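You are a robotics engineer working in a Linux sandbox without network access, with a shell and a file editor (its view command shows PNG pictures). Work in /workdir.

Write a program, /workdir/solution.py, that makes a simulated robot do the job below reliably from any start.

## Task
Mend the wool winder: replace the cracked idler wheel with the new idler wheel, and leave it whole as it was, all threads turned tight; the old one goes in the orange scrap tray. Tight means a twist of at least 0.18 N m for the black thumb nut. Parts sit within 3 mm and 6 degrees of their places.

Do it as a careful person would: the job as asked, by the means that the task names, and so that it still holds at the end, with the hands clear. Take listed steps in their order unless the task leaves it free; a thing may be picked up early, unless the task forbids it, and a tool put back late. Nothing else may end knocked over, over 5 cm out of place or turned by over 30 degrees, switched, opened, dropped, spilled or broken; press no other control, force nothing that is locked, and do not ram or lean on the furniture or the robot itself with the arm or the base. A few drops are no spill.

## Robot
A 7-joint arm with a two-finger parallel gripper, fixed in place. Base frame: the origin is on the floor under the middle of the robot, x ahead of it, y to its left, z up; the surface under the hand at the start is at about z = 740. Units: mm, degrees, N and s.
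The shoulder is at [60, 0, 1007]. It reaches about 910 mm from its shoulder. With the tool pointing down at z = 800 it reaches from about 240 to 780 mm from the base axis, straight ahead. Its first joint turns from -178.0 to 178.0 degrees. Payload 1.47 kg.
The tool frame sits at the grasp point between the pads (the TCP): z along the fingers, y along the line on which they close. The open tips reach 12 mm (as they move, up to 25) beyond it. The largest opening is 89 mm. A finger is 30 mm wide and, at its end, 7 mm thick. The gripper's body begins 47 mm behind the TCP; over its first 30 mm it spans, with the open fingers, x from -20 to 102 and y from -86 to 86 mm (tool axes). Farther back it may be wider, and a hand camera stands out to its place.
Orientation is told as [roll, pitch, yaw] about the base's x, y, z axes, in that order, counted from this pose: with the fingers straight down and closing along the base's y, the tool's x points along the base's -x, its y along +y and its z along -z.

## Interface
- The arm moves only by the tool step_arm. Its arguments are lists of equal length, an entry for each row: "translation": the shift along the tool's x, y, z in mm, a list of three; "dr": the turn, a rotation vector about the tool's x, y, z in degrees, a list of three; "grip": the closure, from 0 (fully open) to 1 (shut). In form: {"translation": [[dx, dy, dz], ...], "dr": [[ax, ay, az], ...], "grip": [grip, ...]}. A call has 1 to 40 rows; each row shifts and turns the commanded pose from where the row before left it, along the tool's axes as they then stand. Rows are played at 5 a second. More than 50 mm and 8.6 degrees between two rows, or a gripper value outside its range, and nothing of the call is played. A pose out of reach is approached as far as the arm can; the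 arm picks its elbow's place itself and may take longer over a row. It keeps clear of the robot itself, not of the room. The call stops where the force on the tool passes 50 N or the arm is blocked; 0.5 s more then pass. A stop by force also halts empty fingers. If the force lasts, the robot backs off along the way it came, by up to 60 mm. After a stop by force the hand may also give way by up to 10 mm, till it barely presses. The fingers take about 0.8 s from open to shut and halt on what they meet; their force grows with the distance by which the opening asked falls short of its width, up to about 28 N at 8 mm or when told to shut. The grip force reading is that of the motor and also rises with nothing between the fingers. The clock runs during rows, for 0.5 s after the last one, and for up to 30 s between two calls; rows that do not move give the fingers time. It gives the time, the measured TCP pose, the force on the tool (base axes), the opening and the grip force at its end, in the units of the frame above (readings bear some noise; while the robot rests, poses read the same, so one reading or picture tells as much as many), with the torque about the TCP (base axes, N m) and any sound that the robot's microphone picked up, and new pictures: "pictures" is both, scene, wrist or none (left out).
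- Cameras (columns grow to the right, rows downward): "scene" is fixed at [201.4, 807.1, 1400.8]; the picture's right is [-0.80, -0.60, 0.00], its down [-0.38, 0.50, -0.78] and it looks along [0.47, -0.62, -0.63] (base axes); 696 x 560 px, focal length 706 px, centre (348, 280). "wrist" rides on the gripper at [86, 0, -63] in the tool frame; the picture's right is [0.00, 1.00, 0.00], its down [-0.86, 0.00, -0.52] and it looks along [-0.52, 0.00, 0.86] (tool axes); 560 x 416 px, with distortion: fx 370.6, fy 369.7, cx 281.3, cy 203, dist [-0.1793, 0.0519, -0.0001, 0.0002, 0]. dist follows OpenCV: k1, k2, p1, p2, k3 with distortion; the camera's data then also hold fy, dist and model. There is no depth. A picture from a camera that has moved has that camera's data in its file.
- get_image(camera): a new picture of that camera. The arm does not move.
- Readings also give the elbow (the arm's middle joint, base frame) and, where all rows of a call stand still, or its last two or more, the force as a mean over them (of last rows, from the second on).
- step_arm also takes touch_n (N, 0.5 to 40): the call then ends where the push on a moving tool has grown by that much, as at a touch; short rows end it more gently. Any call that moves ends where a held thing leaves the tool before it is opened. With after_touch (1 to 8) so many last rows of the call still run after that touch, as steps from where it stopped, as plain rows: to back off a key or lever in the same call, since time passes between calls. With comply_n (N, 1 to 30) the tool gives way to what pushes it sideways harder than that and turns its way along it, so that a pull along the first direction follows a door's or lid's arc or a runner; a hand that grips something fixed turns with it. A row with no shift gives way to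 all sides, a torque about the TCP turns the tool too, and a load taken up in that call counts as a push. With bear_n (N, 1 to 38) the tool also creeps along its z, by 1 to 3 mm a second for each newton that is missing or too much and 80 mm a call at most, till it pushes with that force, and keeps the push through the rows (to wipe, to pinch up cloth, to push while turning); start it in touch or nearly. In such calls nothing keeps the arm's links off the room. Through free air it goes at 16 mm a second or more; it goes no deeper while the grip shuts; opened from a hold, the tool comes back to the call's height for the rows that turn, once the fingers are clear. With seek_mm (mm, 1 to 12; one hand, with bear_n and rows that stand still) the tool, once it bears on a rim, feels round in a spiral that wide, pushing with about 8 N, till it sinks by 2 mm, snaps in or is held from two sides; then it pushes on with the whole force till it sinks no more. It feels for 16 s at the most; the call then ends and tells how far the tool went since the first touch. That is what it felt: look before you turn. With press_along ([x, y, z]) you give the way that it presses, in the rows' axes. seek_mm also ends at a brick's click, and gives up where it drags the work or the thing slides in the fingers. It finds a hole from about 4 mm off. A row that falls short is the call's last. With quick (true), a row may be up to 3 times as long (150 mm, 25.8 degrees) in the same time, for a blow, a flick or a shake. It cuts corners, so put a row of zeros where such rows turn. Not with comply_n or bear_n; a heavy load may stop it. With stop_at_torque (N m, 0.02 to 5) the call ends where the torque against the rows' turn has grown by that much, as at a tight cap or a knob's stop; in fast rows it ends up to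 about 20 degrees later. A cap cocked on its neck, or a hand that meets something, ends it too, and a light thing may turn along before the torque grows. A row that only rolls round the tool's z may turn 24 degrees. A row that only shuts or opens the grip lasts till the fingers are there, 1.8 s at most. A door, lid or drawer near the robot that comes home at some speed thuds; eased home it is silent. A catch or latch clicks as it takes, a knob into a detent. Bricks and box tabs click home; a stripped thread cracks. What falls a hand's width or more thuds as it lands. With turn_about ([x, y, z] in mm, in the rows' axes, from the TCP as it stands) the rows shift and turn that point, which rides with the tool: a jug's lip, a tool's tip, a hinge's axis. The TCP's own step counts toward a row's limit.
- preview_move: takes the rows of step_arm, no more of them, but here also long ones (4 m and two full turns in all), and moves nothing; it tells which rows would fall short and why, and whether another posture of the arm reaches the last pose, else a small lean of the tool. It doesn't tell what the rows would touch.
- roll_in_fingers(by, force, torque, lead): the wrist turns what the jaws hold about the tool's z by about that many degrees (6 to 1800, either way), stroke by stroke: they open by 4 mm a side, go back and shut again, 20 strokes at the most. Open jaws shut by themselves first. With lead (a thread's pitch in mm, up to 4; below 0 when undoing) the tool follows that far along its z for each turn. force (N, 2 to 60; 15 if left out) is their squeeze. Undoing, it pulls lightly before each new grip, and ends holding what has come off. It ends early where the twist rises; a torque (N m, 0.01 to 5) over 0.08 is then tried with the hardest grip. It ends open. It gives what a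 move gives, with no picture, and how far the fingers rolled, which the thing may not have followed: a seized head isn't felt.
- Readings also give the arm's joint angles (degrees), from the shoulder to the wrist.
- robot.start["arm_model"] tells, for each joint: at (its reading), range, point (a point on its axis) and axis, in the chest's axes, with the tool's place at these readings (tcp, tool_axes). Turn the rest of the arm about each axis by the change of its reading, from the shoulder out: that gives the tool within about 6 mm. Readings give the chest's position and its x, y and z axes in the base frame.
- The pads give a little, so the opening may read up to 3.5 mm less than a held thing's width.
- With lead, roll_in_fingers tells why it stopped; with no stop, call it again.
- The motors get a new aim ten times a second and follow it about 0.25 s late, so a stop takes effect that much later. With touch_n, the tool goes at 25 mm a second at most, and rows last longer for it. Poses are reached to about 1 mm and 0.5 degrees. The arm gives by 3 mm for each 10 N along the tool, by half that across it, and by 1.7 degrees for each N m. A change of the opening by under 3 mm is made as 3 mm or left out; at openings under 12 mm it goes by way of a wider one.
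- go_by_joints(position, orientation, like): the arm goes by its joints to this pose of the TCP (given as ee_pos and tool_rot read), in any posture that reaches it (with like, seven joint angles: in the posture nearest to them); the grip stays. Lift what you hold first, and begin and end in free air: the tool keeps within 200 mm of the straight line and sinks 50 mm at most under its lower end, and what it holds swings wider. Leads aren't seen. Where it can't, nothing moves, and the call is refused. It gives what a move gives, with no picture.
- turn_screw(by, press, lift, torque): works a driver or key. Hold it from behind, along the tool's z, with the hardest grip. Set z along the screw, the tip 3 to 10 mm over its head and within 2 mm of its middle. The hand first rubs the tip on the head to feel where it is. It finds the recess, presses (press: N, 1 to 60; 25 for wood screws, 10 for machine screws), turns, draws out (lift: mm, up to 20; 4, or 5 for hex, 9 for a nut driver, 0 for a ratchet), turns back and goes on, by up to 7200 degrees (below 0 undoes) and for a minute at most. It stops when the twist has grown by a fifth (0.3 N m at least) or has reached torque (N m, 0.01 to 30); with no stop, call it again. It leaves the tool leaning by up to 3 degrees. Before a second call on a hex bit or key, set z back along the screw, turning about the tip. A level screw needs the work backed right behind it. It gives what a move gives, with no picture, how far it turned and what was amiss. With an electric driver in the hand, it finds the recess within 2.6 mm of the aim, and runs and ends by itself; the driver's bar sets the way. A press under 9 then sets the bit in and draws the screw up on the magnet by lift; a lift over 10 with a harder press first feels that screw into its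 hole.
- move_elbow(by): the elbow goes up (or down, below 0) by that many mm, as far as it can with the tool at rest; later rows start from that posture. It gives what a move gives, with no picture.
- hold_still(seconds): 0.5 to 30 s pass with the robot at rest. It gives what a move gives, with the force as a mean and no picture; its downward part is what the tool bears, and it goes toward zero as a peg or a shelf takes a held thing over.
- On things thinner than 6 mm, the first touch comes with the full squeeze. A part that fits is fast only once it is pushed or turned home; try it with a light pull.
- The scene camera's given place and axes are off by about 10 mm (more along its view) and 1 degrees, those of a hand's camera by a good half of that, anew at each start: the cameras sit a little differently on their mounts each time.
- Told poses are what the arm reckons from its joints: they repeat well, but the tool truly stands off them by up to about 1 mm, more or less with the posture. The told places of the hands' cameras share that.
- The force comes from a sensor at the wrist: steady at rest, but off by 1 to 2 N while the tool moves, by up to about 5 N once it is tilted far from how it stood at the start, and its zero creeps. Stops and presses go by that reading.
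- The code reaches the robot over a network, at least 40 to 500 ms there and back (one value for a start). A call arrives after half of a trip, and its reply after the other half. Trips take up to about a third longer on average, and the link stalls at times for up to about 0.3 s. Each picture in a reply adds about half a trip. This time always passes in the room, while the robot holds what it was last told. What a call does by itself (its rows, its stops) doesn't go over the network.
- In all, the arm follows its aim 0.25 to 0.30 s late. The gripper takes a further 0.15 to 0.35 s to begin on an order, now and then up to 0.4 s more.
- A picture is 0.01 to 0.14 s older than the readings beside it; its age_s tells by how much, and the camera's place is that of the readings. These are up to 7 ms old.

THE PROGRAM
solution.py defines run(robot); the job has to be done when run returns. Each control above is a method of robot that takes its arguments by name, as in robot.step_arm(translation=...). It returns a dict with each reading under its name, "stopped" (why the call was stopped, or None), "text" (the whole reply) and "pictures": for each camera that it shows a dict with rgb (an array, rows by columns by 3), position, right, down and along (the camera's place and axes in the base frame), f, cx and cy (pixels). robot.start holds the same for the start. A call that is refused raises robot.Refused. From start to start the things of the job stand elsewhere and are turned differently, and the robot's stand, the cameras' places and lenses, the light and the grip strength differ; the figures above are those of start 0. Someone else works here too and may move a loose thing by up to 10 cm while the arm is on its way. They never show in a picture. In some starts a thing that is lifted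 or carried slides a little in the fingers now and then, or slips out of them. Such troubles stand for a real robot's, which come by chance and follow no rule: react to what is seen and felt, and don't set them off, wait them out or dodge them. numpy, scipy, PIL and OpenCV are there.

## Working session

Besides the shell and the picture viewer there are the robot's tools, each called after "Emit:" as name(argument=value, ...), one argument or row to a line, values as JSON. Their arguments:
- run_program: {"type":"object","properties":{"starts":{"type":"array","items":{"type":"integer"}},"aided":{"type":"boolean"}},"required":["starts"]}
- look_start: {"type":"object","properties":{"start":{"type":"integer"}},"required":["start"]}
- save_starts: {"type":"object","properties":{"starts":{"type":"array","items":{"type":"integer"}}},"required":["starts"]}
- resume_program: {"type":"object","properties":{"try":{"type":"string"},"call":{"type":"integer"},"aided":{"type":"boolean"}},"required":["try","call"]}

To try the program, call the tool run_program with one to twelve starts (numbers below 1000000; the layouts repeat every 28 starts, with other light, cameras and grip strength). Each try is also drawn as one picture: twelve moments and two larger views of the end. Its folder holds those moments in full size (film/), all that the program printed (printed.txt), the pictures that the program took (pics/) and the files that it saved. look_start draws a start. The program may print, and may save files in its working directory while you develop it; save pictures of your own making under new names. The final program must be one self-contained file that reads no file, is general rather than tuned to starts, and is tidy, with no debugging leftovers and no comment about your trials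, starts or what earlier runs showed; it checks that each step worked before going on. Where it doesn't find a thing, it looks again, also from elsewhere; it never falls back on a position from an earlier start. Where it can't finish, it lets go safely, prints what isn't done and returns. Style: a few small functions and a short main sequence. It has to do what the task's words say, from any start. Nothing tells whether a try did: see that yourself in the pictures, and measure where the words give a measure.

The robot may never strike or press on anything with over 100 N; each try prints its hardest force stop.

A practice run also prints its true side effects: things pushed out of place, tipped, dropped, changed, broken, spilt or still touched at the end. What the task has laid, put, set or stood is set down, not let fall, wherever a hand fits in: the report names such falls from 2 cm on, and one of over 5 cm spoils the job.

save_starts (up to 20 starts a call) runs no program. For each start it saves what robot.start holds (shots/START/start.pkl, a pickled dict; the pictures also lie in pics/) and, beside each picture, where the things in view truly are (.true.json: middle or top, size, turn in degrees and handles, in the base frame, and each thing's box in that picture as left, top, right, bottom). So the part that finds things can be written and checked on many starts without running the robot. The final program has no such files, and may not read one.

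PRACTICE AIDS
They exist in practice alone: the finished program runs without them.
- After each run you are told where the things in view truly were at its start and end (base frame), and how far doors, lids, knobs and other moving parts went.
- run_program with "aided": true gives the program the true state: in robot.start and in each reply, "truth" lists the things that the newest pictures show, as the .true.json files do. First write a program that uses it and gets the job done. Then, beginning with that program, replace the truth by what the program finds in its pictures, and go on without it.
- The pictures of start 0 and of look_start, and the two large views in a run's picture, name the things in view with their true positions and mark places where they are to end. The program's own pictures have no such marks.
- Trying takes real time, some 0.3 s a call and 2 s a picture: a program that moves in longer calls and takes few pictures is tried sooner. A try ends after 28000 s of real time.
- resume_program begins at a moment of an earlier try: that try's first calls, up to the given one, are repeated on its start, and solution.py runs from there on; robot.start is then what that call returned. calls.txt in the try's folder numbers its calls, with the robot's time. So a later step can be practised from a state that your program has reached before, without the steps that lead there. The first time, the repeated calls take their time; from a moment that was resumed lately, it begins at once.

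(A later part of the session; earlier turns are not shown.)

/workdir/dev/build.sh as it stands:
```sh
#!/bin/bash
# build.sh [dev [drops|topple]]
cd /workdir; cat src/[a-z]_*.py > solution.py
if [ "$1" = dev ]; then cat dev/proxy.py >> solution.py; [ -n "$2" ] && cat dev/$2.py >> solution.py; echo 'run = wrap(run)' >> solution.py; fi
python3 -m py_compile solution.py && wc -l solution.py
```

View /workdir/tmp/g403.png

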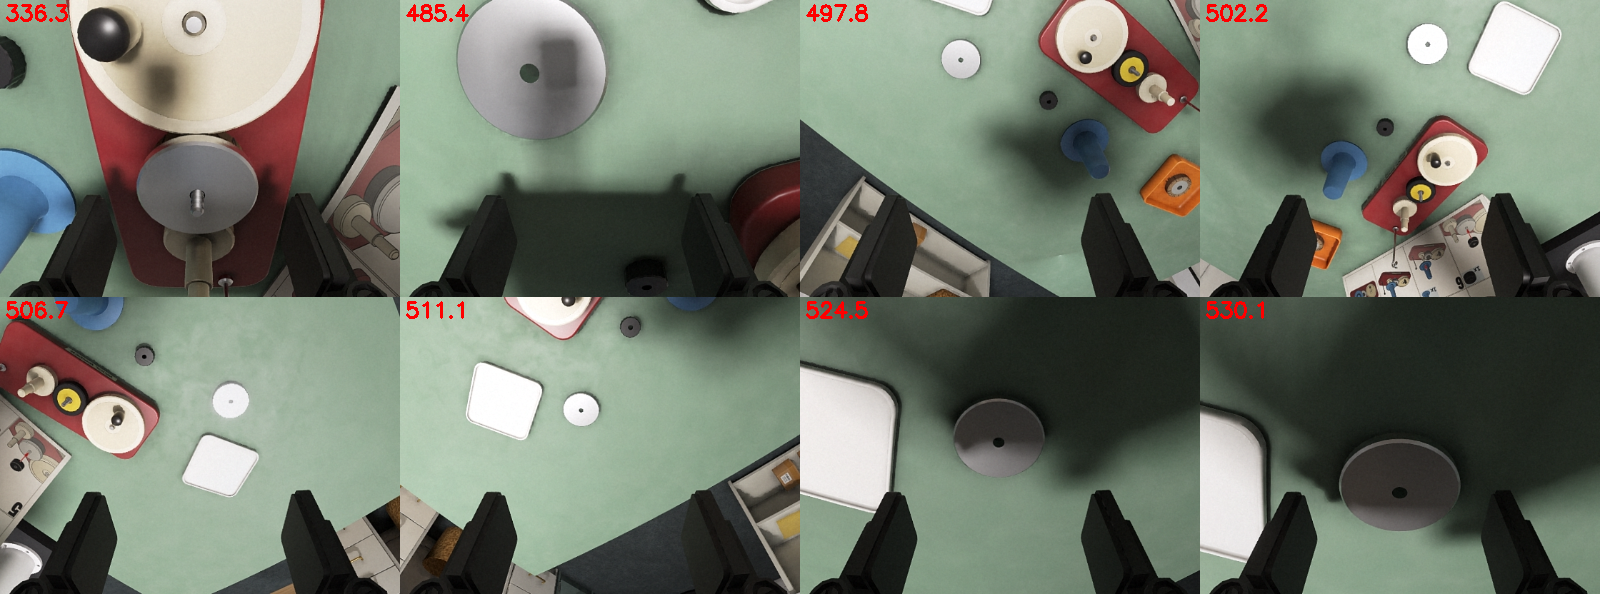

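View /workdir/tmp/ends048.png

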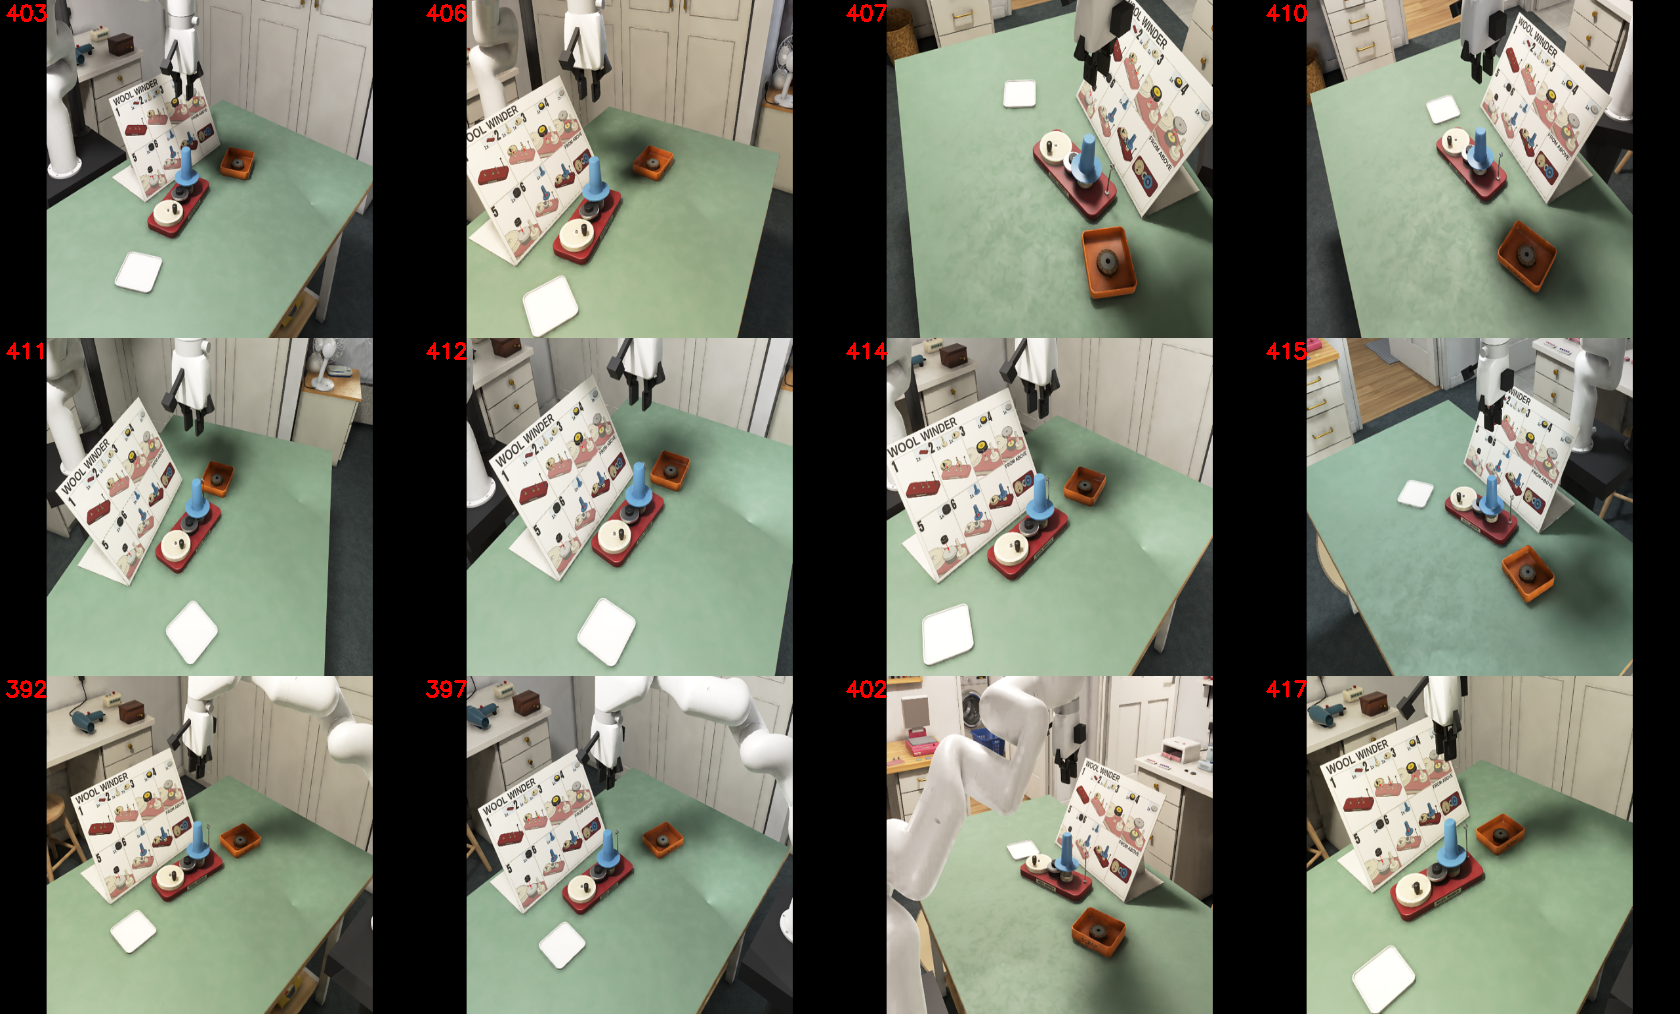

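Emit:
run_program(
  starts=[393,394,395,396,398,399,400,401],
)

```text
start 393: the program ran to its end; ended at 864 s after 254 calls; force stops 0; side effects: none; picture: runs/049_start393/film.png
truly, at the start (base frame, mm): wool winder base middle [650.0, 232.0, 791.0], turned -92.0 degrees; crank wheel middle [652.0, 307.0, 784.0], turned -92.0 degrees; cone spindle middle [649.0, 184.0, 795.0], turned -92.0 degrees; new idler wheel middle [583.0, 470.0, 751.0], turned -59.0 degrees; wheel guard middle [650.0, 232.0, 782.0], turned -92.0 degrees; blue winding cone middle [649.0, 184.0, 850.0], turned -92.0 degrees; black thumb nut middle [650.0, 232.0, 793.0], turned -92.0 degrees; cracked idler wheel middle [650.0, 232.0, 770.0], turned -92.0 degrees; orange scrap tray inside top [620.0, -39.0, 744.0], turned -113.0 degrees
truly, at the end (base frame, mm): wool winder base middle [650.0, 232.0, 791.0], turned -92.0 degrees; crank wheel middle [652.0, 307.0, 784.0], turned -92.0 degrees; cone spindle middle [649.0, 184.0, 795.0], turned -92.0 degrees; new idler wheel middle [650.0, 232.0, 770.0], turned -46.0 degrees; wheel guard middle [650.0, 233.0, 782.0], turned -91.0 degrees; blue winding cone middle [649.0, 184.0, 850.0], turned -92.0 degrees; black thumb nut middle [650.0, 232.0, 793.0], turned -101.0 degrees; cracked idler wheel middle [620.0, -39.0, 751.0], turned 157.0 degrees; orange scrap tray inside top [620.0, -39.0, 744.0], turned -113.0 degrees; winder leaflet middle [845.0, 359.0, 873.0], turned -89.0 degrees; orange scrap tray middle [620.0, -39.0, 755.0], turned -113.0 degrees; white spares dish middle [583.0, 470.0, 744.0], turned -59.0 degrees

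start 394: the program ran to its end; ended at 980 s after 320 calls; force stops 0; side effects: none; picture: runs/049_start394/film.png
truly, at the start (base frame, mm): wool winder base middle [676.0, 344.0, 791.0], turned -91.0 degrees; crank wheel middle [677.0, 418.0, 784.0], turned -91.0 degrees; cone spindle middle [675.0, 295.0, 795.0], turned -91.0 degrees; new idler wheel middle [613.0, 639.0, 751.0], turned -66.0 degrees; wheel guard middle [676.0, 344.0, 782.0], turned -91.0 degrees; blue winding cone middle [675.0, 295.0, 850.0], turned -91.0 degrees; black thumb nut middle [676.0, 344.0, 793.0], turned -91.0 degrees; cracked idler wheel middle [676.0, 344.0, 770.0], turned -91.0 degrees; orange scrap tray inside top [659.0, 86.0, 744.0], turned -96.0 degrees; orange scrap tray middle [659.0, 86.0, 755.0], turned -96.0 degrees
truly, at the end (base frame, mm): wool winder base middle [676.0, 344.0, 791.0], turned -91.0 degrees; crank wheel middle [677.0, 418.0, 784.0], turned -91.0 degrees; cone spindle middle [675.0, 295.0, 795.0], turned -92.0 degrees; new idler wheel middle [676.0, 344.0, 770.0], turned -52.0 degrees; wheel guard middle [675.0, 343.0, 782.0], turned 75.0 degrees; blue winding cone middle [675.0, 295.0, 850.0], turned 115.0 degrees; black thumb nut middle [676.0, 344.0, 793.0], turned -100.0 degrees; cracked idler wheel middle [659.0, 87.0, 751.0], turned 174.0 degrees; orange scrap tray inside top [659.0, 86.0, 744.0], turned -96.0 degrees; winder leaflet middle [881.0, 283.0, 873.0], turned -83.0 degrees; orange scrap tray middle [659.0, 86.0, 755.0], turned -96.0 degrees
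wheel guard: it was not between the fingers
blue winding cone: it has slipped out of the fingers

start 395: the program ran to its end; ended at 860 s after 259 calls; force stops 0; side effects: none; picture: runs/049_start395/film.png
truly, at the start (base frame, mm): wool winder base middle [628.0, -4.0, 791.0], turned -74.0 degrees; crank wheel middle [608.0, 67.0, 784.0], turned -74.0 degrees; cone spindle middle [641.0, -51.0, 795.0], turned -74.0 degrees; new idler wheel middle [584.0, 258.0, 751.0], turned -118.0 degrees; wheel guard middle [628.0, -4.0, 782.0], turned -74.0 degrees; blue winding cone middle [641.0, -51.0, 850.0], turned -74.0 degrees; black thumb nut middle [628.0, -4.0, 793.0], turned -74.0 degrees; cracked idler wheel middle [628.0, -4.0, 770.0], turned -74.0 degrees; orange scrap tray inside top [646.0, -238.0, 744.0], turned -84.0 degrees
truly, at the end (base frame, mm): wool winder base middle [628.0, -4.0, 791.0], turned -75.0 degrees; crank wheel middle [608.0, 68.0, 784.0], turned -75.0 degrees; cone spindle middle [641.0, -51.0, 795.0], turned -74.0 degrees; new idler wheel middle [627.0, -5.0, 770.0], turned -27.0 degrees; wheel guard middle [629.0, -5.0, 782.0], turned -75.0 degrees; blue winding cone middle [641.0, -51.0, 850.0], turned -59.0 degrees; black thumb nut middle [628.0, -4.0, 793.0], turned -79.0 degrees; cracked idler wheel middle [647.0, -238.0, 751.0], turned -174.0 degrees; orange scrap tray inside top [646.0, -238.0, 744.0], turned -84.0 degrees; winder leaflet middle [874.0, 34.0, 873.0], turned -90.0 degrees; orange scrap tray middle [646.0, -238.0, 755.0], turned -84.0 degrees

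start 396: the program ran to its end; ended at 124 s after 71 calls; force stops 0; side effects: wd cone is still touched; picture: runs/049_start396/film.png
truly, at the start (base frame, mm): wool winder base middle [690.0, 312.0, 791.0], turned -71.0 degrees; crank wheel middle [666.0, 383.0, 784.0], turned -71.0 degrees; cone spindle middle [706.0, 266.0, 795.0], turned -71.0 degrees; new idler wheel middle [632.0, 562.0, 751.0], turned -73.0 degrees; wheel guard middle [690.0, 312.0, 782.0], turned -71.0 degrees; blue winding cone middle [706.0, 266.0, 850.0], turned -71.0 degrees; black thumb nut middle [690.0, 312.0, 793.0], turned -71.0 degrees; cracked idler wheel middle [690.0, 312.0, 770.0], turned -71.0 degrees; orange scrap tray inside top [674.0, 61.0, 744.0], turned -115.0 degrees
truly, at the end (base frame, mm): wool winder base middle [690.0, 312.0, 791.0], turned -71.0 degrees; crank wheel middle [666.0, 383.0, 784.0], turned -71.0 degrees; cone spindle middle [706.0, 266.0, 795.0], turned -72.0 degrees; wheel guard middle [690.0, 312.0, 782.0], turned -71.0 degrees; blue winding cone middle [664.0, 278.0, 922.0], turned -68.0 degrees; black thumb nut middle [690.0, 312.0, 793.0], turned -71.0 degrees; cracked idler wheel middle [690.0, 312.0, 770.0], turned -71.0 degrees; orange scrap tray inside top [674.0, 61.0, 744.0], turned -115.0 degrees; winder leaflet middle [916.0, 303.0, 873.0], turned -95.0 degrees; orange scrap tray middle [674.0, 61.0, 755.0], turned -115.0 degrees
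blue winding cone: the arm fell short
blue winding cone: the arm fell short
blue winding cone: the arm fell short
blue winding cone: the arm fell short
blue winding cone: the arm fell short
blue winding cone: the arm fell short
blue winding cone: the arm fell short
blue winding cone: the arm fell short
Not done: take off the blue winding cone
Not done: take off the black thumb nut
Not done: take off the wheel guard
Not done: pick the cracked idler wheel
Not done: scrap the cracked idler wheel
Not done: put on the new idler wheel
Not done: put on the wheel guard
Not done: put on the black thumb nut
Not done: put on the blue winding cone

start 398: the program ran to its end; ended at 844 s after 292 calls; force stops 0; side effects: none; picture: runs/049_start398/film.png
truly, at the start (base frame, mm): wool winder base middle [670.0, 332.0, 791.0], turned -71.0 degrees; crank wheel middle [646.0, 402.0, 784.0], turned -71.0 degrees; cone spindle middle [686.0, 286.0, 795.0], turned -71.0 degrees; new idler wheel middle [636.0, 593.0, 751.0], turned -60.0 degrees; wheel guard middle [670.0, 332.0, 782.0], turned -71.0 degrees; blue winding cone middle [686.0, 286.0, 850.0], turned -71.0 degrees; black thumb nut middle [670.0, 332.0, 793.0], turned -71.0 degrees; cracked idler wheel middle [670.0, 332.0, 770.0], turned -71.0 degrees; orange scrap tray inside top [641.0, 42.0, 744.0], turned -119.0 degrees; orange scrap tray middle [641.0, 42.0, 755.0], turned -119.0 degrees
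truly, at the end (base frame, mm): wool winder base middle [670.0, 331.0, 791.0], turned -71.0 degrees; crank wheel middle [646.0, 402.0, 784.0], turned -71.0 degrees; cone spindle middle [686.0, 286.0, 795.0], turned -70.0 degrees; new idler wheel middle [670.0, 331.0, 770.0], turned -24.0 degrees; wheel guard middle [670.0, 332.0, 782.0], turned 57.0 degrees; blue winding cone middle [687.0, 286.0, 850.0], turned -55.0 degrees; black thumb nut middle [670.0, 331.0, 793.0], turned -74.0 degrees; cracked idler wheel middle [642.0, 42.0, 751.0], turned -29.0 degrees; orange scrap tray inside top [642.0, 42.0, 744.0], turned -119.0 degrees; winder leaflet middle [885.0, 298.0, 873.0], turned -90.0 degrees; orange scrap tray middle [642.0, 42.0, 755.0], turned -119.0 degrees; white spares dish middle [636.0, 593.0, 744.0], turned -60.0 degrees

start 399: the program ran to its end; ended at 889 s after 275 calls; force stops 0; side effects: none; picture: runs/049_start399/film.png
truly, at the start (base frame, mm): wool winder base middle [678.0, 75.0, 791.0], turned -86.0 degrees; crank wheel middle [673.0, 150.0, 784.0], turned -86.0 degrees; cone spindle middle [682.0, 27.0, 795.0], turned -86.0 degrees; new idler wheel middle [650.0, 335.0, 751.0], turned -96.0 degrees; wheel guard middle [678.0, 75.0, 782.0], turned -86.0 degrees; blue winding cone middle [682.0, 27.0, 850.0], turned -86.0 degrees; black thumb nut middle [678.0, 75.0, 793.0], turned -86.0 degrees; cracked idler wheel middle [678.0, 75.0, 770.0], turned -86.0 degrees; orange scrap tray inside top [665.0, -248.0, 744.0], turned -72.0 degrees
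truly, at the end (base frame, mm): wool winder base middle [678.0, 75.0, 791.0], turned -86.0 degrees; crank wheel middle [673.0, 150.0, 784.0], turned -86.0 degrees; cone spindle middle [682.0, 27.0, 795.0], turned -86.0 degrees; new idler wheel middle [678.0, 75.0, 770.0], turned -122.0 degrees; wheel guard middle [679.0, 76.0, 782.0], turned 108.0 degrees; blue winding cone middle [682.0, 27.0, 850.0], turned -86.0 degrees; black thumb nut middle [678.0, 75.0, 793.0], turned -130.0 degrees; cracked idler wheel middle [665.0, -249.0, 751.0], turned -162.0 degrees; orange scrap tray inside top [666.0, -248.0, 744.0], turned -72.0 degrees; winder leaflet middle [914.0, 92.0, 873.0], turned -89.0 degrees; orange scrap tray middle [666.0, -248.0, 755.0], turned -72.0 degrees; white spares dish middle [650.0, 335.0, 744.0], turned -96.0 degrees
wheel guard: it was not between the fingers

start 400: the program ran to its end; ended at 844 s after 284 calls; force stops 0; side effects: none; picture: runs/049_start400/film.png
truly, at the start (base frame, mm): wool winder base middle [707.0, 247.0, 791.0], turned -110.0 degrees; crank wheel middle [732.0, 317.0, 784.0], turned -110.0 degrees; cone spindle middle [691.0, 201.0, 795.0], turned -110.0 degrees; new idler wheel middle [673.0, 506.0, 751.0], turned -58.0 degrees; wheel guard middle [707.0, 247.0, 782.0], turned -110.0 degrees; blue winding cone middle [691.0, 201.0, 850.0], turned -110.0 degrees; black thumb nut middle [707.0, 247.0, 793.0], turned -110.0 degrees; cracked idler wheel middle [707.0, 247.0, 770.0], turned -110.0 degrees; orange scrap tray inside top [685.0, -38.0, 744.0], turned -61.0 degrees; white spares dish middle [673.0, 506.0, 744.0], turned -58.0 degrees
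truly, at the end (base frame, mm): wool winder base middle [707.0, 247.0, 791.0], turned -110.0 degrees; crank wheel middle [732.0, 317.0, 784.0], turned -110.0 degrees; cone spindle middle [690.0, 201.0, 795.0], turned -109.0 degrees; new idler wheel middle [707.0, 247.0, 770.0], turned -63.0 degrees; wheel guard middle [708.0, 247.0, 782.0], turned -110.0 degrees; blue winding cone middle [691.0, 201.0, 850.0], turned -109.0 degrees; black thumb nut middle [707.0, 247.0, 793.0], turned -103.0 degrees; cracked idler wheel middle [684.0, -39.0, 751.0], turned -151.0 degrees; orange scrap tray inside top [685.0, -38.0, 744.0], turned -61.0 degrees; winder leaflet middle [931.0, 248.0, 873.0], turned -90.0 degrees; orange scrap tray middle [685.0, -38.0, 755.0], turned -61.0 degrees; white spares dish middle [671.0, 507.0, 744.0], turned -58.0 degrees

start 401: the program ran to its end; ended at 823 s after 273 calls; force stops 0; side effects: none; picture: runs/049_start401/film.png
truly, at the start (base frame, mm): wool winder base middle [679.0, 286.0, 791.0], turned -77.0 degrees; crank wheel middle [663.0, 359.0, 784.0], turned -77.0 degrees; cone spindle middle [690.0, 239.0, 795.0], turned -77.0 degrees; new idler wheel middle [628.0, 535.0, 751.0], turned -84.0 degrees; wheel guard middle [679.0, 286.0, 782.0], turned -77.0 degrees; blue winding cone middle [690.0, 239.0, 850.0], turned -77.0 degrees; black thumb nut middle [679.0, 286.0, 793.0], turned -77.0 degrees; cracked idler wheel middle [679.0, 286.0, 770.0], turned -77.0 degrees; orange scrap tray inside top [631.0, 53.0, 744.0], turned -94.0 degrees
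truly, at the end (base frame, mm): wool winder base middle [679.0, 286.0, 791.0], turned -77.0 degrees; crank wheel middle [663.0, 359.0, 784.0], turned -77.0 degrees; cone spindle middle [690.0, 239.0, 795.0], turned -77.0 degrees; new idler wheel middle [680.0, 286.0, 770.0], turned -26.0 degrees; wheel guard middle [680.0, 287.0, 782.0], turned -77.0 degrees; blue winding cone middle [690.0, 238.0, 850.0], turned -77.0 degrees; black thumb nut middle [679.0, 286.0, 793.0], turned -84.0 degrees; cracked idler wheel middle [631.0, 53.0, 751.0], turned 176.0 degrees; orange scrap tray inside top [631.0, 53.0, 744.0], turned -94.0 degrees; winder leaflet middle [877.0, 308.0, 873.0], turned -91.0 degrees; orange scrap tray middle [631.0, 53.0, 755.0], turned -94.0 degrees; white spares dish middle [628.0, 535.0, 744.0], turned -84.0 degrees
```

Emit:
run_program(
  starts=[404,405,408,409,413,416,418,419],
)

```text
start 404: the program ran to its end; ended at 854 s after 273 calls; force stops 0; side effects: none; picture: runs/050_start404/film.png
truly, at the start (base frame, mm): wool winder base middle [668.0, 172.0, 791.0], turned -99.0 degrees; crank wheel middle [679.0, 246.0, 784.0], turned -99.0 degrees; cone spindle middle [661.0, 124.0, 795.0], turned -99.0 degrees; new idler wheel middle [702.0, 459.0, 751.0], turned -65.0 degrees; wheel guard middle [668.0, 172.0, 782.0], turned -99.0 degrees; blue winding cone middle [661.0, 124.0, 850.0], turned -99.0 degrees; black thumb nut middle [668.0, 172.0, 793.0], turned -99.0 degrees; cracked idler wheel middle [668.0, 172.0, 770.0], turned -99.0 degrees; orange scrap tray inside top [647.0, -70.0, 744.0], turned -95.0 degrees
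truly, at the end (base frame, mm): wool winder base middle [668.0, 172.0, 791.0], turned -99.0 degrees; crank wheel middle [679.0, 246.0, 784.0], turned -99.0 degrees; cone spindle middle [661.0, 125.0, 795.0], turned -99.0 degrees; new idler wheel middle [668.0, 172.0, 770.0], turned -44.0 degrees; wheel guard middle [669.0, 172.0, 782.0], turned -99.0 degrees; blue winding cone middle [661.0, 125.0, 850.0], turned -99.0 degrees; black thumb nut middle [668.0, 172.0, 793.0], turned -107.0 degrees; cracked idler wheel middle [645.0, -71.0, 751.0], turned 175.0 degrees; orange scrap tray inside top [647.0, -70.0, 744.0], turned -95.0 degrees; orange scrap tray middle [647.0, -70.0, 755.0], turned -95.0 degrees; winder leaflet middle [923.0, 265.0, 873.0], turned -92.0 degrees

start 405: the program ran to its end; ended at 881 s after 272 calls; force stops 0; side effects: none; picture: runs/050_start405/film.png
truly, at the start (base frame, mm): wool winder base middle [658.0, 287.0, 791.0], turned -91.0 degrees; crank wheel middle [659.0, 361.0, 784.0], turned -91.0 degrees; cone spindle middle [656.0, 238.0, 795.0], turned -91.0 degrees; new idler wheel middle [614.0, 574.0, 751.0], turned -72.0 degrees; wheel guard middle [658.0, 287.0, 782.0], turned -91.0 degrees; blue winding cone middle [656.0, 238.0, 850.0], turned -91.0 degrees; black thumb nut middle [658.0, 287.0, 793.0], turned -91.0 degrees; cracked idler wheel middle [658.0, 287.0, 770.0], turned -91.0 degrees; orange scrap tray inside top [610.0, 9.0, 744.0], turned -112.0 degrees
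truly, at the end (base frame, mm): wool winder base middle [658.0, 287.0, 791.0], turned -91.0 degrees; crank wheel middle [659.0, 361.0, 784.0], turned -91.0 degrees; cone spindle middle [657.0, 238.0, 795.0], turned -92.0 degrees; new idler wheel middle [658.0, 286.0, 770.0], turned -43.0 degrees; wheel guard middle [658.0, 286.0, 782.0], turned -115.0 degrees; blue winding cone middle [657.0, 239.0, 850.0], turned -92.0 degrees; black thumb nut middle [658.0, 287.0, 793.0], turned -100.0 degrees; cracked idler wheel middle [612.0, 8.0, 751.0], turned 158.0 degrees; orange scrap tray inside top [611.0, 9.0, 744.0], turned -112.0 degrees; winder leaflet middle [855.0, 287.0, 873.0], turned -86.0 degrees; orange scrap tray middle [611.0, 9.0, 755.0], turned -112.0 degrees

start 408: the program ran to its end; ended at 898 s after 273 calls; force stops 0; side effects: none; picture: runs/050_start408/film.png
truly, at the start (base frame, mm): wool winder base middle [690.0, 280.0, 791.0], turned -99.0 degrees; crank wheel middle [702.0, 354.0, 784.0], turned -99.0 degrees; cone spindle middle [682.0, 233.0, 795.0], turned -99.0 degrees; new idler wheel middle [570.0, 605.0, 751.0], turned -98.0 degrees; wheel guard middle [690.0, 280.0, 782.0], turned -99.0 degrees; blue winding cone middle [682.0, 233.0, 850.0], turned -99.0 degrees; black thumb nut middle [690.0, 280.0, 793.0], turned -99.0 degrees; cracked idler wheel middle [690.0, 280.0, 770.0], turned -99.0 degrees; orange scrap tray inside top [618.0, 6.0, 744.0], turned -83.0 degrees; orange scrap tray middle [618.0, 6.0, 755.0], turned -83.0 degrees
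truly, at the end (base frame, mm): wool winder base middle [690.0, 280.0, 791.0], turned -99.0 degrees; crank wheel middle [702.0, 354.0, 784.0], turned -99.0 degrees; cone spindle middle [682.0, 233.0, 795.0], turned -99.0 degrees; new idler wheel middle [690.0, 280.0, 770.0], turned -62.0 degrees; wheel guard middle [689.0, 280.0, 782.0], turned -105.0 degrees; blue winding cone middle [682.0, 233.0, 850.0], turned -99.0 degrees; black thumb nut middle [690.0, 280.0, 793.0], turned -104.0 degrees; cracked idler wheel middle [618.0, 6.0, 751.0], turned -172.0 degrees; orange scrap tray inside top [618.0, 6.0, 744.0], turned -83.0 degrees; winder leaflet middle [880.0, 310.0, 873.0], turned -90.0 degrees; orange scrap tray middle [618.0, 6.0, 755.0], turned -83.0 degrees

start 409: the program ran to its end; ended at 827 s after 273 calls; force stops 0; side effects: none; picture: runs/050_start409/film.png
truly, at the start (base frame, mm): wool winder base middle [670.0, 280.0, 791.0], turned -73.0 degrees; crank wheel middle [648.0, 352.0, 784.0], turned -73.0 degrees; cone spindle middle [685.0, 234.0, 795.0], turned -73.0 degrees; new idler wheel middle [649.0, 546.0, 751.0], turned -79.0 degrees; wheel guard middle [670.0, 280.0, 782.0], turned -73.0 degrees; blue winding cone middle [685.0, 234.0, 850.0], turned -73.0 degrees; black thumb nut middle [670.0, 280.0, 793.0], turned -73.0 degrees; cracked idler wheel middle [670.0, 280.0, 770.0], turned -73.0 degrees; orange scrap tray inside top [625.0, -29.0, 744.0], turned -82.0 degrees
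truly, at the end (base frame, mm): wool winder base middle [670.0, 281.0, 791.0], turned -73.0 degrees; crank wheel middle [648.0, 352.0, 784.0], turned -73.0 degrees; cone spindle middle [685.0, 234.0, 795.0], turned -73.0 degrees; new idler wheel middle [670.0, 280.0, 770.0], turned -24.0 degrees; wheel guard middle [670.0, 281.0, 782.0], turned -73.0 degrees; blue winding cone middle [685.0, 234.0, 850.0], turned -72.0 degrees; black thumb nut middle [670.0, 281.0, 793.0], turned -81.0 degrees; cracked idler wheel middle [624.0, -28.0, 751.0], turned -171.0 degrees; orange scrap tray inside top [625.0, -29.0, 744.0], turned -82.0 degrees; winder leaflet middle [880.0, 260.0, 873.0], turned -90.0 degrees; orange scrap tray middle [625.0, -29.0, 755.0], turned -82.0 degrees

start 413: the program ran to its end; ended at 918 s after 276 calls; force stops 0; side effects: none; picture: runs/050_start413/film.png
truly, at the start (base frame, mm): wool winder base middle [636.0, 328.0, 791.0], turned -95.0 degrees; crank wheel middle [642.0, 402.0, 784.0], turned -95.0 degrees; cone spindle middle [632.0, 280.0, 795.0], turned -95.0 degrees; new idler wheel middle [602.0, 567.0, 751.0], turned -120.0 degrees; wheel guard middle [636.0, 328.0, 782.0], turned -95.0 degrees; blue winding cone middle [632.0, 280.0, 850.0], turned -95.0 degrees; black thumb nut middle [636.0, 328.0, 793.0], turned -95.0 degrees; cracked idler wheel middle [636.0, 328.0, 770.0], turned -95.0 degrees; orange scrap tray inside top [606.0, 6.0, 744.0], turned -110.0 degrees; orange scrap tray middle [606.0, 6.0, 755.0], turned -110.0 degrees
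truly, at the end (base frame, mm): wool winder base middle [636.0, 328.0, 791.0], turned -95.0 degrees; crank wheel middle [642.0, 402.0, 784.0], turned -95.0 degrees; cone spindle middle [632.0, 280.0, 795.0], turned -95.0 degrees; new idler wheel middle [636.0, 328.0, 770.0], turned -68.0 degrees; wheel guard middle [635.0, 327.0, 782.0], turned -94.0 degrees; blue winding cone middle [632.0, 281.0, 850.0], turned -95.0 degrees; black thumb nut middle [636.0, 328.0, 793.0], turned -108.0 degrees; cracked idler wheel middle [607.0, 6.0, 751.0], turned 160.0 degrees; orange scrap tray inside top [607.0, 6.0, 744.0], turned -110.0 degrees; winder leaflet middle [862.0, 323.0, 873.0], turned -97.0 degrees; orange scrap tray middle [607.0, 6.0, 755.0], turned -110.0 degrees; white spares dish middle [603.0, 567.0, 744.0], turned -120.0 degrees

start 416: the program ran to its end; ended at 890 s after 272 calls; force stops 0; side effects: none; picture: runs/050_start416/film.png
truly, at the start (base frame, mm): wool winder base middle [643.0, 194.0, 791.0], turned -69.0 degrees; crank wheel middle [616.0, 264.0, 784.0], turned -69.0 degrees; cone spindle middle [660.0, 149.0, 795.0], turned -69.0 degrees; new idler wheel middle [603.0, 469.0, 751.0], turned -69.0 degrees; wheel guard middle [643.0, 194.0, 782.0], turned -69.0 degrees; blue winding cone middle [660.0, 149.0, 850.0], turned -69.0 degrees; black thumb nut middle [643.0, 194.0, 793.0], turned -69.0 degrees; cracked idler wheel middle [643.0, 194.0, 770.0], turned -69.0 degrees; orange scrap tray inside top [642.0, -56.0, 744.0], turned -99.0 degrees
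truly, at the end (base frame, mm): wool winder base middle [643.0, 194.0, 791.0], turned -69.0 degrees; crank wheel middle [616.0, 264.0, 784.0], turned -69.0 degrees; cone spindle middle [660.0, 149.0, 795.0], turned -69.0 degrees; new idler wheel middle [643.0, 194.0, 770.0], turned -32.0 degrees; wheel guard middle [643.0, 194.0, 782.0], turned -69.0 degrees; blue winding cone middle [661.0, 149.0, 850.0], turned -52.0 degrees; black thumb nut middle [643.0, 194.0, 793.0], turned -77.0 degrees; cracked idler wheel middle [642.0, -56.0, 751.0], turned 172.0 degrees; orange scrap tray inside top [642.0, -56.0, 744.0], turned -99.0 degrees; winder leaflet middle [883.0, 136.0, 873.0], turned -89.0 degrees; orange scrap tray middle [642.0, -56.0, 755.0], turned -99.0 degrees

start 418: the program ran to its end; ended at 1038 s after 300 calls; force stops 0; side effects: none; picture: runs/050_start418/film.png
truly, at the start (base frame, mm): wool winder base middle [669.0, 280.0, 791.0], turned -73.0 degrees; crank wheel middle [647.0, 351.0, 784.0], turned -73.0 degrees; cone spindle middle [683.0, 233.0, 795.0], turned -73.0 degrees; new idler wheel middle [624.0, 549.0, 751.0], turned -78.0 degrees; wheel guard middle [669.0, 280.0, 782.0], turned -73.0 degrees; blue winding cone middle [683.0, 233.0, 850.0], turned -73.0 degrees; black thumb nut middle [669.0, 280.0, 793.0], turned -73.0 degrees; cracked idler wheel middle [669.0, 280.0, 770.0], turned -73.0 degrees; orange scrap tray inside top [605.0, 29.0, 744.0], turned -80.0 degrees; orange scrap tray middle [605.0, 29.0, 755.0], turned -80.0 degrees
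truly, at the end (base frame, mm): wool winder base middle [668.0, 279.0, 791.0], turned -74.0 degrees; crank wheel middle [647.0, 351.0, 784.0], turned -73.0 degrees; cone spindle middle [682.0, 232.0, 795.0], turned -74.0 degrees; new idler wheel middle [668.0, 279.0, 770.0], turned -31.0 degrees; wheel guard middle [668.0, 278.0, 782.0], turned -55.0 degrees; blue winding cone middle [682.0, 232.0, 850.0], turned -75.0 degrees; black thumb nut middle [668.0, 279.0, 793.0], turned -79.0 degrees; cracked idler wheel middle [605.0, 28.0, 751.0], turned -171.0 degrees; orange scrap tray inside top [605.0, 29.0, 744.0], turned -80.0 degrees; winder leaflet middle [887.0, 335.0, 873.0], turned -90.0 degrees; orange scrap tray middle [605.0, 29.0, 755.0], turned -80.0 degrees
wheel guard: it has slipped out of the fingers

start 419: the program ran to its end; ended at 994 s after 299 calls; force stops 0; side effects: none; picture: runs/050_start419/film.png
truly, at the start (base frame, mm): wool winder base middle [656.0, 326.0, 791.0], turned -95.0 degrees; crank wheel middle [662.0, 400.0, 784.0], turned -95.0 degrees; cone spindle middle [652.0, 277.0, 795.0], turned -95.0 degrees; new idler wheel middle [635.0, 644.0, 751.0], turned -83.0 degrees; wheel guard middle [656.0, 326.0, 782.0], turned -95.0 degrees; blue winding cone middle [652.0, 277.0, 850.0], turned -95.0 degrees; black thumb nut middle [656.0, 326.0, 793.0], turned -95.0 degrees; cracked idler wheel middle [656.0, 326.0, 770.0], turned -95.0 degrees; orange scrap tray inside top [612.0, 71.0, 744.0], turned -97.0 degrees
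truly, at the end (base frame, mm): wool winder base middle [656.0, 326.0, 791.0], turned -95.0 degrees; crank wheel middle [662.0, 400.0, 784.0], turned -95.0 degrees; cone spindle middle [652.0, 278.0, 795.0], turned -94.0 degrees; new idler wheel middle [655.0, 326.0, 770.0], turned -17.0 degrees; wheel guard middle [657.0, 326.0, 782.0], turned -95.0 degrees; blue winding cone middle [652.0, 277.0, 850.0], turned -96.0 degrees; black thumb nut middle [656.0, 326.0, 793.0], turned -70.0 degrees; cracked idler wheel middle [611.0, 72.0, 751.0], turned 173.0 degrees; orange scrap tray inside top [613.0, 71.0, 744.0], turned -97.0 degrees; winder leaflet middle [856.0, 385.0, 873.0], turned -89.0 degrees; orange scrap tray middle [613.0, 71.0, 755.0], turned -97.0 degrees
new idler wheel: it has slipped out of the fingers
```

View /workdir/runs/049_start396/film.png

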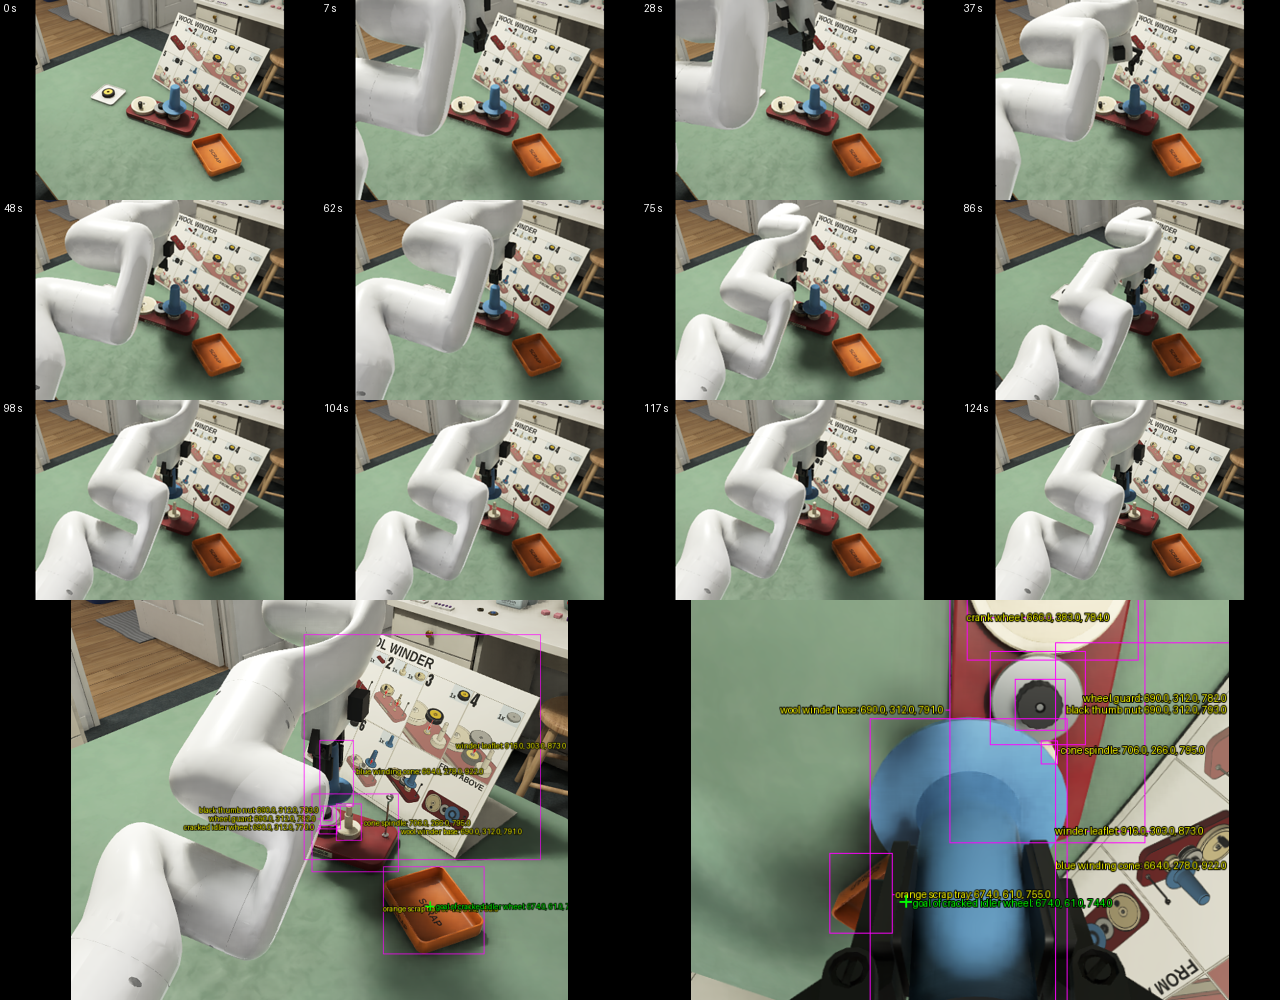

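```bash
cd /workdir && cp solution.py tmp/final_v5.py && cat runs/049_start396/calls.txt | tr '\n' ';'; echo; cat dev/proxy.py; cat dev/show.py; cat dev/resume.py; cat dev/stat.py
```

```text
1 0.1 s get_image;2 2.5 s step_arm;3 4.2 s go_by_joints;4 6.5 s step_arm;5 6.7 s get_image;6 11.2 s step_arm;7 11.3 s get_image;8 15.8 s step_arm;9 16.0 s get_image;10 20.5 s step_arm;11 20.6 s get_image;12 27.7 s step_arm;13 31.0 s step_arm;14 37.3 s step_arm;15 37.5 s get_image;16 41.4 s step_arm;17 42.7 s step_arm;18 43.8 s step_arm;19 44.0 s get_image;20 47.0 s step_arm;21 48.1 s step_arm;22 48.3 s get_image;23 52.7 s step_arm;24 56.2 s step_arm;25 56.4 s get_image;26 58.7 s step_arm;27 59.8 s step_arm;28 62.0 s step_arm;29 62.9 s step_arm;30 67.1 s step_arm;31 69.0 s step_arm;32 70.8 s step_arm;33 75.3 s step_arm;34 75.5 s get_image;35 77.2 s step_arm;36 78.3 s step_arm;37 80.5 s step_arm;38 81.4 s step_arm;39 81.6 s get_image;40 85.8 s step_arm;41 87.9 s step_arm;42 89.0 s step_arm;43 92.3 s step_arm;44 93.9 s step_arm;45 94.8 s step_arm;46 96.0 s step_arm;47 97.2 s step_arm;48 98.2 s step_arm;49 99.2 s step_arm;50 100.5 s step_arm;51 101.4 s step_arm;52 102.5 s step_arm;53 103.7 s step_arm;54 104.7 s step_arm;55 105.8 s step_arm;56 107.1 s step_arm;57 108.1 s step_arm;58 109.2 s step_arm;59 110.4 s step_arm;60 111.3 s step_arm;61 112.4 s step_arm;62 113.7 s step_arm;63 114.7 s step_arm;64 115.9 s step_arm;65 117.2 s step_arm;66 118.1 s step_arm;67 119.2 s step_arm;68 120.4 s step_arm;69 121.4 s step_arm;70 123.7 s step_arm;


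# ---- development wrapper
import pickle, time, traceback
np.set_printoptions(precision=1, suppress=True, linewidth=200)
import builtins
LOG = open('log.txt', 'w')
def note(*a): builtins.print(*a, file=LOG, flush=True)
def print(*a): note('PRINT', *a); builtins.print('#%d' % PROXY.n, *a)
def _truth(thing, P):
    name = {'wool winder': 'wool winder base', 'leaflet': 'winder leaflet', 'spares dish': 'white spares dish', 'orange scrap tray': 'orange scrap tray inside'}.get(thing.name, thing.name)
    t = PROXY.truth.get(name)
    if not t: return ''
    c = t.get('centre', t.get('top'))
    return 'err %s z %.1f tilt %.1f/%s' % (np.r_[P[:2, 3] - c[:2], wrapped(bearing(P[:, 0]) - t['yaw']) * (len(thing.yaws) > 1 or thing.name == 'wool winder')], P[2, 3] - t.get('foot_top_z', [740])[0], norm(swing(UP, P[:3, 2])), t.get('tilt'))
_fit, _search = fit, search
FITS = []
def fit(views, thing, guess, spread, *a, **k):
    P, f = _fit(views, thing, guess, spread, *a, **k); d = inv(guess) @ P
    FITS.append((PROXY.n, [v.n for v in views], thing.name, guess, P, f, spread, views[0].mount))
    note('      fit', thing.name, len(views), '%.2f' % f, P[:3, 3], 'moved', d[:3, 3], turn_of(d), _truth(thing, P), *(('mount', views[0].mount[:3, 3], turn_of(views[0].mount).round(2).tolist()) if len(a) > 1 else ()))
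    return P, f
def search(views, thing, *a, **k):
    r = _search(views, thing, *a, **k); P = r[0]; f = resembles(views, thing, P)
    note('      search', thing.name, len(views), '%.2f' % f, P[:3, 3], _truth(thing, P))
    return r
_attempt = attempt
def attempt(bench, step, thing):
    note('STEP', step.__name__, thing.name); return _attempt(bench, step, thing)
_spot = spot
def spot(bench, views, thing, *a, **k):
    r = _spot(bench, views, thing, *a, **k)
    P = bench.places.get(thing)
    note('      SPOT', thing.name, r, *(('like %.2f' % likeness(views, thing, P[None, :3, 3], bearing(P[:, 0]))[0], _truth(thing, P)) if r else ())); return r
_init = View.__init__
def _new(s, *a, **k): _init(s, *a, **k); s.n = PROXY.n - 1
View.__init__ = _new
class Proxy:
    def __init__(s, robot):
        s.robot, s.start, s.Refused, s.n, s.log, s.truth = robot, robot.start, robot.Refused, 0, [], {}
        s.take('start', {}, robot.start)
    def take(s, name, kw, r):
        for t in r.get('truth', []) or []:
            if isinstance(t, dict):
                old = s.truth.get(t['name']); s.truth[t['name']] = t
                if old and 'centre' in t and (norm(np.subtract(old['centre'], t['centre'])) > 2.5 or abs(old.get('tilt', 0) - t.get('tilt', 0)) > 2):
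                    note('      TRUTH moved', t['name'], old['centre'], '->', t['centre'], 'tilt', t.get('tilt'))
        s.log.append((name, kw, r))
        if 'ee_pos' in r:
            o = {k: v for k, v in kw.items() if k not in ('translation', 'dr', 'grip')}
            extra = [l for l in r['text'].split('\n') if not l.startswith(('chest', 'joint', 'elbow', 'truth', 't:', 'ee_pos', 'tool_rot', 'ft_', 'opening', 'gripper_force'))]
            note(' ', s.n, name, len(kw.get('grip', [])), o or '', 't', r['t'], 'p', r['ee_pos'], 'r', r['tool_rot'], 'F', r['ft_force'], 'Tz', r['ft_torque'][2], 'o', r['opening'], 'J7', r['joint angles'][6], 'el', round(r['elbow'][2]), ';'.join(extra)[:330])
        else:
            note(' ', s.n, name, kw)
        s.n += 1
    def __getattr__(s, name):
        def call(**kw):
            r = getattr(s.robot, name)(**kw); s.take(name, kw, r); return r
        return call
def wrap(job):
    def run(robot):
        global PROXY
        PROXY = Proxy(robot); t0 = time.time()
        try: job(PROXY)
        except Exception: print(traceback.format_exc())
        finally:
            pickle.dump(PROXY.log, open('log.pkl', 'wb')); pickle.dump(FITS, open('fits.pkl', 'wb')); print('real', time.time() - t0, 'cpu', time.process_time())
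    return run
import sys,re
run,lo,hi=sys.argv[1],int(sys.argv[2]),int(sys.argv[3]); brief=len(sys.argv)>4
n=0
for l in open(f'/workdir/runs/{run}/log.txt'):
    m=re.match(r'\s+(\d+) (\w+)',l)
    if m: n=int(m[1])
    if not lo<=n<=hi: continue
    if brief and m and ('get_image' in l or (m[2] in('step_arm','move_elbow') and '{' not in l.replace("{'by'","") and 'stop' not in l)): continue
    if brief and 'TRUTH' in l and sys.argv[4]!='t': continue
    l=re.sub(r'mean force: \[.*?\]','',l); l=re.sub(r' J7 \S+ el \d+','',l) if brief else l
    l=l.replace('step_arm','s').replace(', ',' ').replace('get_image {\'camera\': ','img ').replace("'",'')
    l=re.sub(r'stopped in row (\d+): the force on the tool changed.*',r'touch@\1',l); l=re.sub(r' moved \[.*?\] \[.*?\]','',l) if brief and 'winder' in l else l
    print(re.sub(r' +',' ',l).rstrip()[:260])
"""resume.py RUN CALL FIRST LAST: dev build that goes on from a logged call with the surveyed bench"""
import sys,pickle,subprocess,glob
for f in sorted(glob.glob('/workdir/src/[a-f]_*.py')): exec(open(f).read())
log=pickle.load(open(f'/workdir/runs/{sys.argv[1]}/log.pkl','rb'))
class Fake:
    class Refused(Exception): pass
    start=log[0][2]; i=0
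    def __getattr__(s,name):
        def call(**kw):
            Fake.i+=1; e=log[Fake.i]; assert e[0]==name,(Fake.i,e[0],name); return e[2]
        return call
b=Bench(Arm(Fake())); [s(b,t) for s,t in STEPS[:3]]; truth={}
for e in log[:int(sys.argv[2])]: truth.update({t['name']:t for t in e[2].get('truth') or []})
lo,hi=int(sys.argv[3]),int(sys.argv[4])
for _,p in STEPS[3:lo]:
    c=truth[p.name]['centre']; b.places[p]=pose((c[0],c[1],c[2]-p.height/2))
del b.places[STEPS[lo][1]]
state=({t.name:p.tolist() for t,p in b.places.items()},b.arm.mount.tolist(),float(b.arm.droop),b.table.round(1).tolist())
subprocess.run(['/workdir/dev/build.sh','dev'])
open('/workdir/solution.py','a').write(f'''
STATE={state}
_binit=Bench.__init__
def _b(s,arm):
    _binit(s,arm); T={{t.name:t for t in (WINDER,TRAY,DISH,LEAFLET,*PARTS)}}
    s.places={{T[n]:np.array(p) for n,p in STATE[0].items()}}; arm.mount=np.array(STATE[1]); arm.droop=STATE[2]; s.table=np.array(STATE[3])
    arm.note(arm.reading); arm.grip=1.0; v=look(s); v.shown*=0; s.first_views=[v]; recover(s)
Bench.__init__=_b; STEPS[:]=STEPS[{lo}:{hi}]
''')
import sys,re,pickle,glob,numpy as np
np.set_printoptions(precision=1,suppress=True,linewidth=200)
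# per run: nut twist, presses, seeks, things moved by others, slides
for d in sorted(glob.glob(f'/workdir/runs/{sys.argv[1]}_*'),key=lambda d:int(d.split('start')[1])):
    log=pickle.load(open(d+'/log.pkl','rb')); out=[]; tw=[]; pr=[]; sk=[]; rolls=[]
    for n,(name,kw,r) in enumerate(log):
        if name=='roll_in_fingers': rolls.append(int(float(re.search(r'fingers rolled: (\S+)',r['text'])[1])))
        if name=='step_arm' and len(kw['dr'])==2 and abs(kw['dr'][0][2]-1.2)<1e-3: tw.append(r['ft_torque'][2])
        if (kw.get('touch_n')==5 or kw.get('bear_n',0)>10) and 14<r['opening']<27.2 and kw['grip'][0]<1: pr.append(round(r['ee_pos'][2]-25.2,1))
        if 'seek_mm' in kw: sk.append((n,round(log[n-1][2]['ee_pos'][2]),round(r['ee_pos'][2])))
        if 'leant' in r.get('text','') or 'thud' in r.get('text','') or 'crack' in r.get('text','').split('truth')[0].replace('cracked',''): out.append((n,re.findall(r'[^\n]*(?:leant|thud|sound)[^\n]*',r['text'])))
    print(d.split('/')[-1],'rolls',sum(x for x in rolls if x<0),sum(x for x in rolls if x>0),'twist',tw,'tops',pr,'seeks',sk,out[:3])
```

```bash
cd /workdir && dev/build.sh dev
```

```text
1376 solution.py
```

Emit:
run_program(
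  starts=[396],
  aided=true,
)

```text
start 396: the program ran to its end; ended at 885 s after 272 calls; force stops 0; side effects: none; picture: runs/051_start396/film.png
truly, at the start (base frame, mm): wool winder base middle [690.0, 312.0, 791.0], turned -71.0 degrees; crank wheel middle [666.0, 383.0, 784.0], turned -71.0 degrees; cone spindle middle [706.0, 266.0, 795.0], turned -71.0 degrees; new idler wheel middle [632.0, 562.0, 751.0], turned -73.0 degrees; wheel guard middle [690.0, 312.0, 782.0], turned -71.0 degrees; blue winding cone middle [706.0, 266.0, 850.0], turned -71.0 degrees; black thumb nut middle [690.0, 312.0, 793.0], turned -71.0 degrees; cracked idler wheel middle [690.0, 312.0, 770.0], turned -71.0 degrees; orange scrap tray inside top [674.0, 61.0, 744.0], turned -115.0 degrees
truly, at the end (base frame, mm): wool winder base middle [690.0, 312.0, 791.0], turned -71.0 degrees; crank wheel middle [666.0, 383.0, 784.0], turned -71.0 degrees; cone spindle middle [706.0, 267.0, 795.0], turned -72.0 degrees; new idler wheel middle [689.0, 313.0, 770.0], turned -25.0 degrees; wheel guard middle [690.0, 313.0, 782.0], turned -64.0 degrees; blue winding cone middle [706.0, 268.0, 850.0], turned -57.0 degrees; black thumb nut middle [690.0, 312.0, 793.0], turned -78.0 degrees; cracked idler wheel middle [675.0, 60.0, 751.0], turned -25.0 degrees; orange scrap tray inside top [674.0, 61.0, 744.0], turned -115.0 degrees; winder leaflet middle [916.0, 303.0, 873.0], turned -95.0 degrees; orange scrap tray middle [674.0, 61.0, 755.0], turned -115.0 degrees
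#273 real 1327.5988976955414 cpu 20.661202195
```

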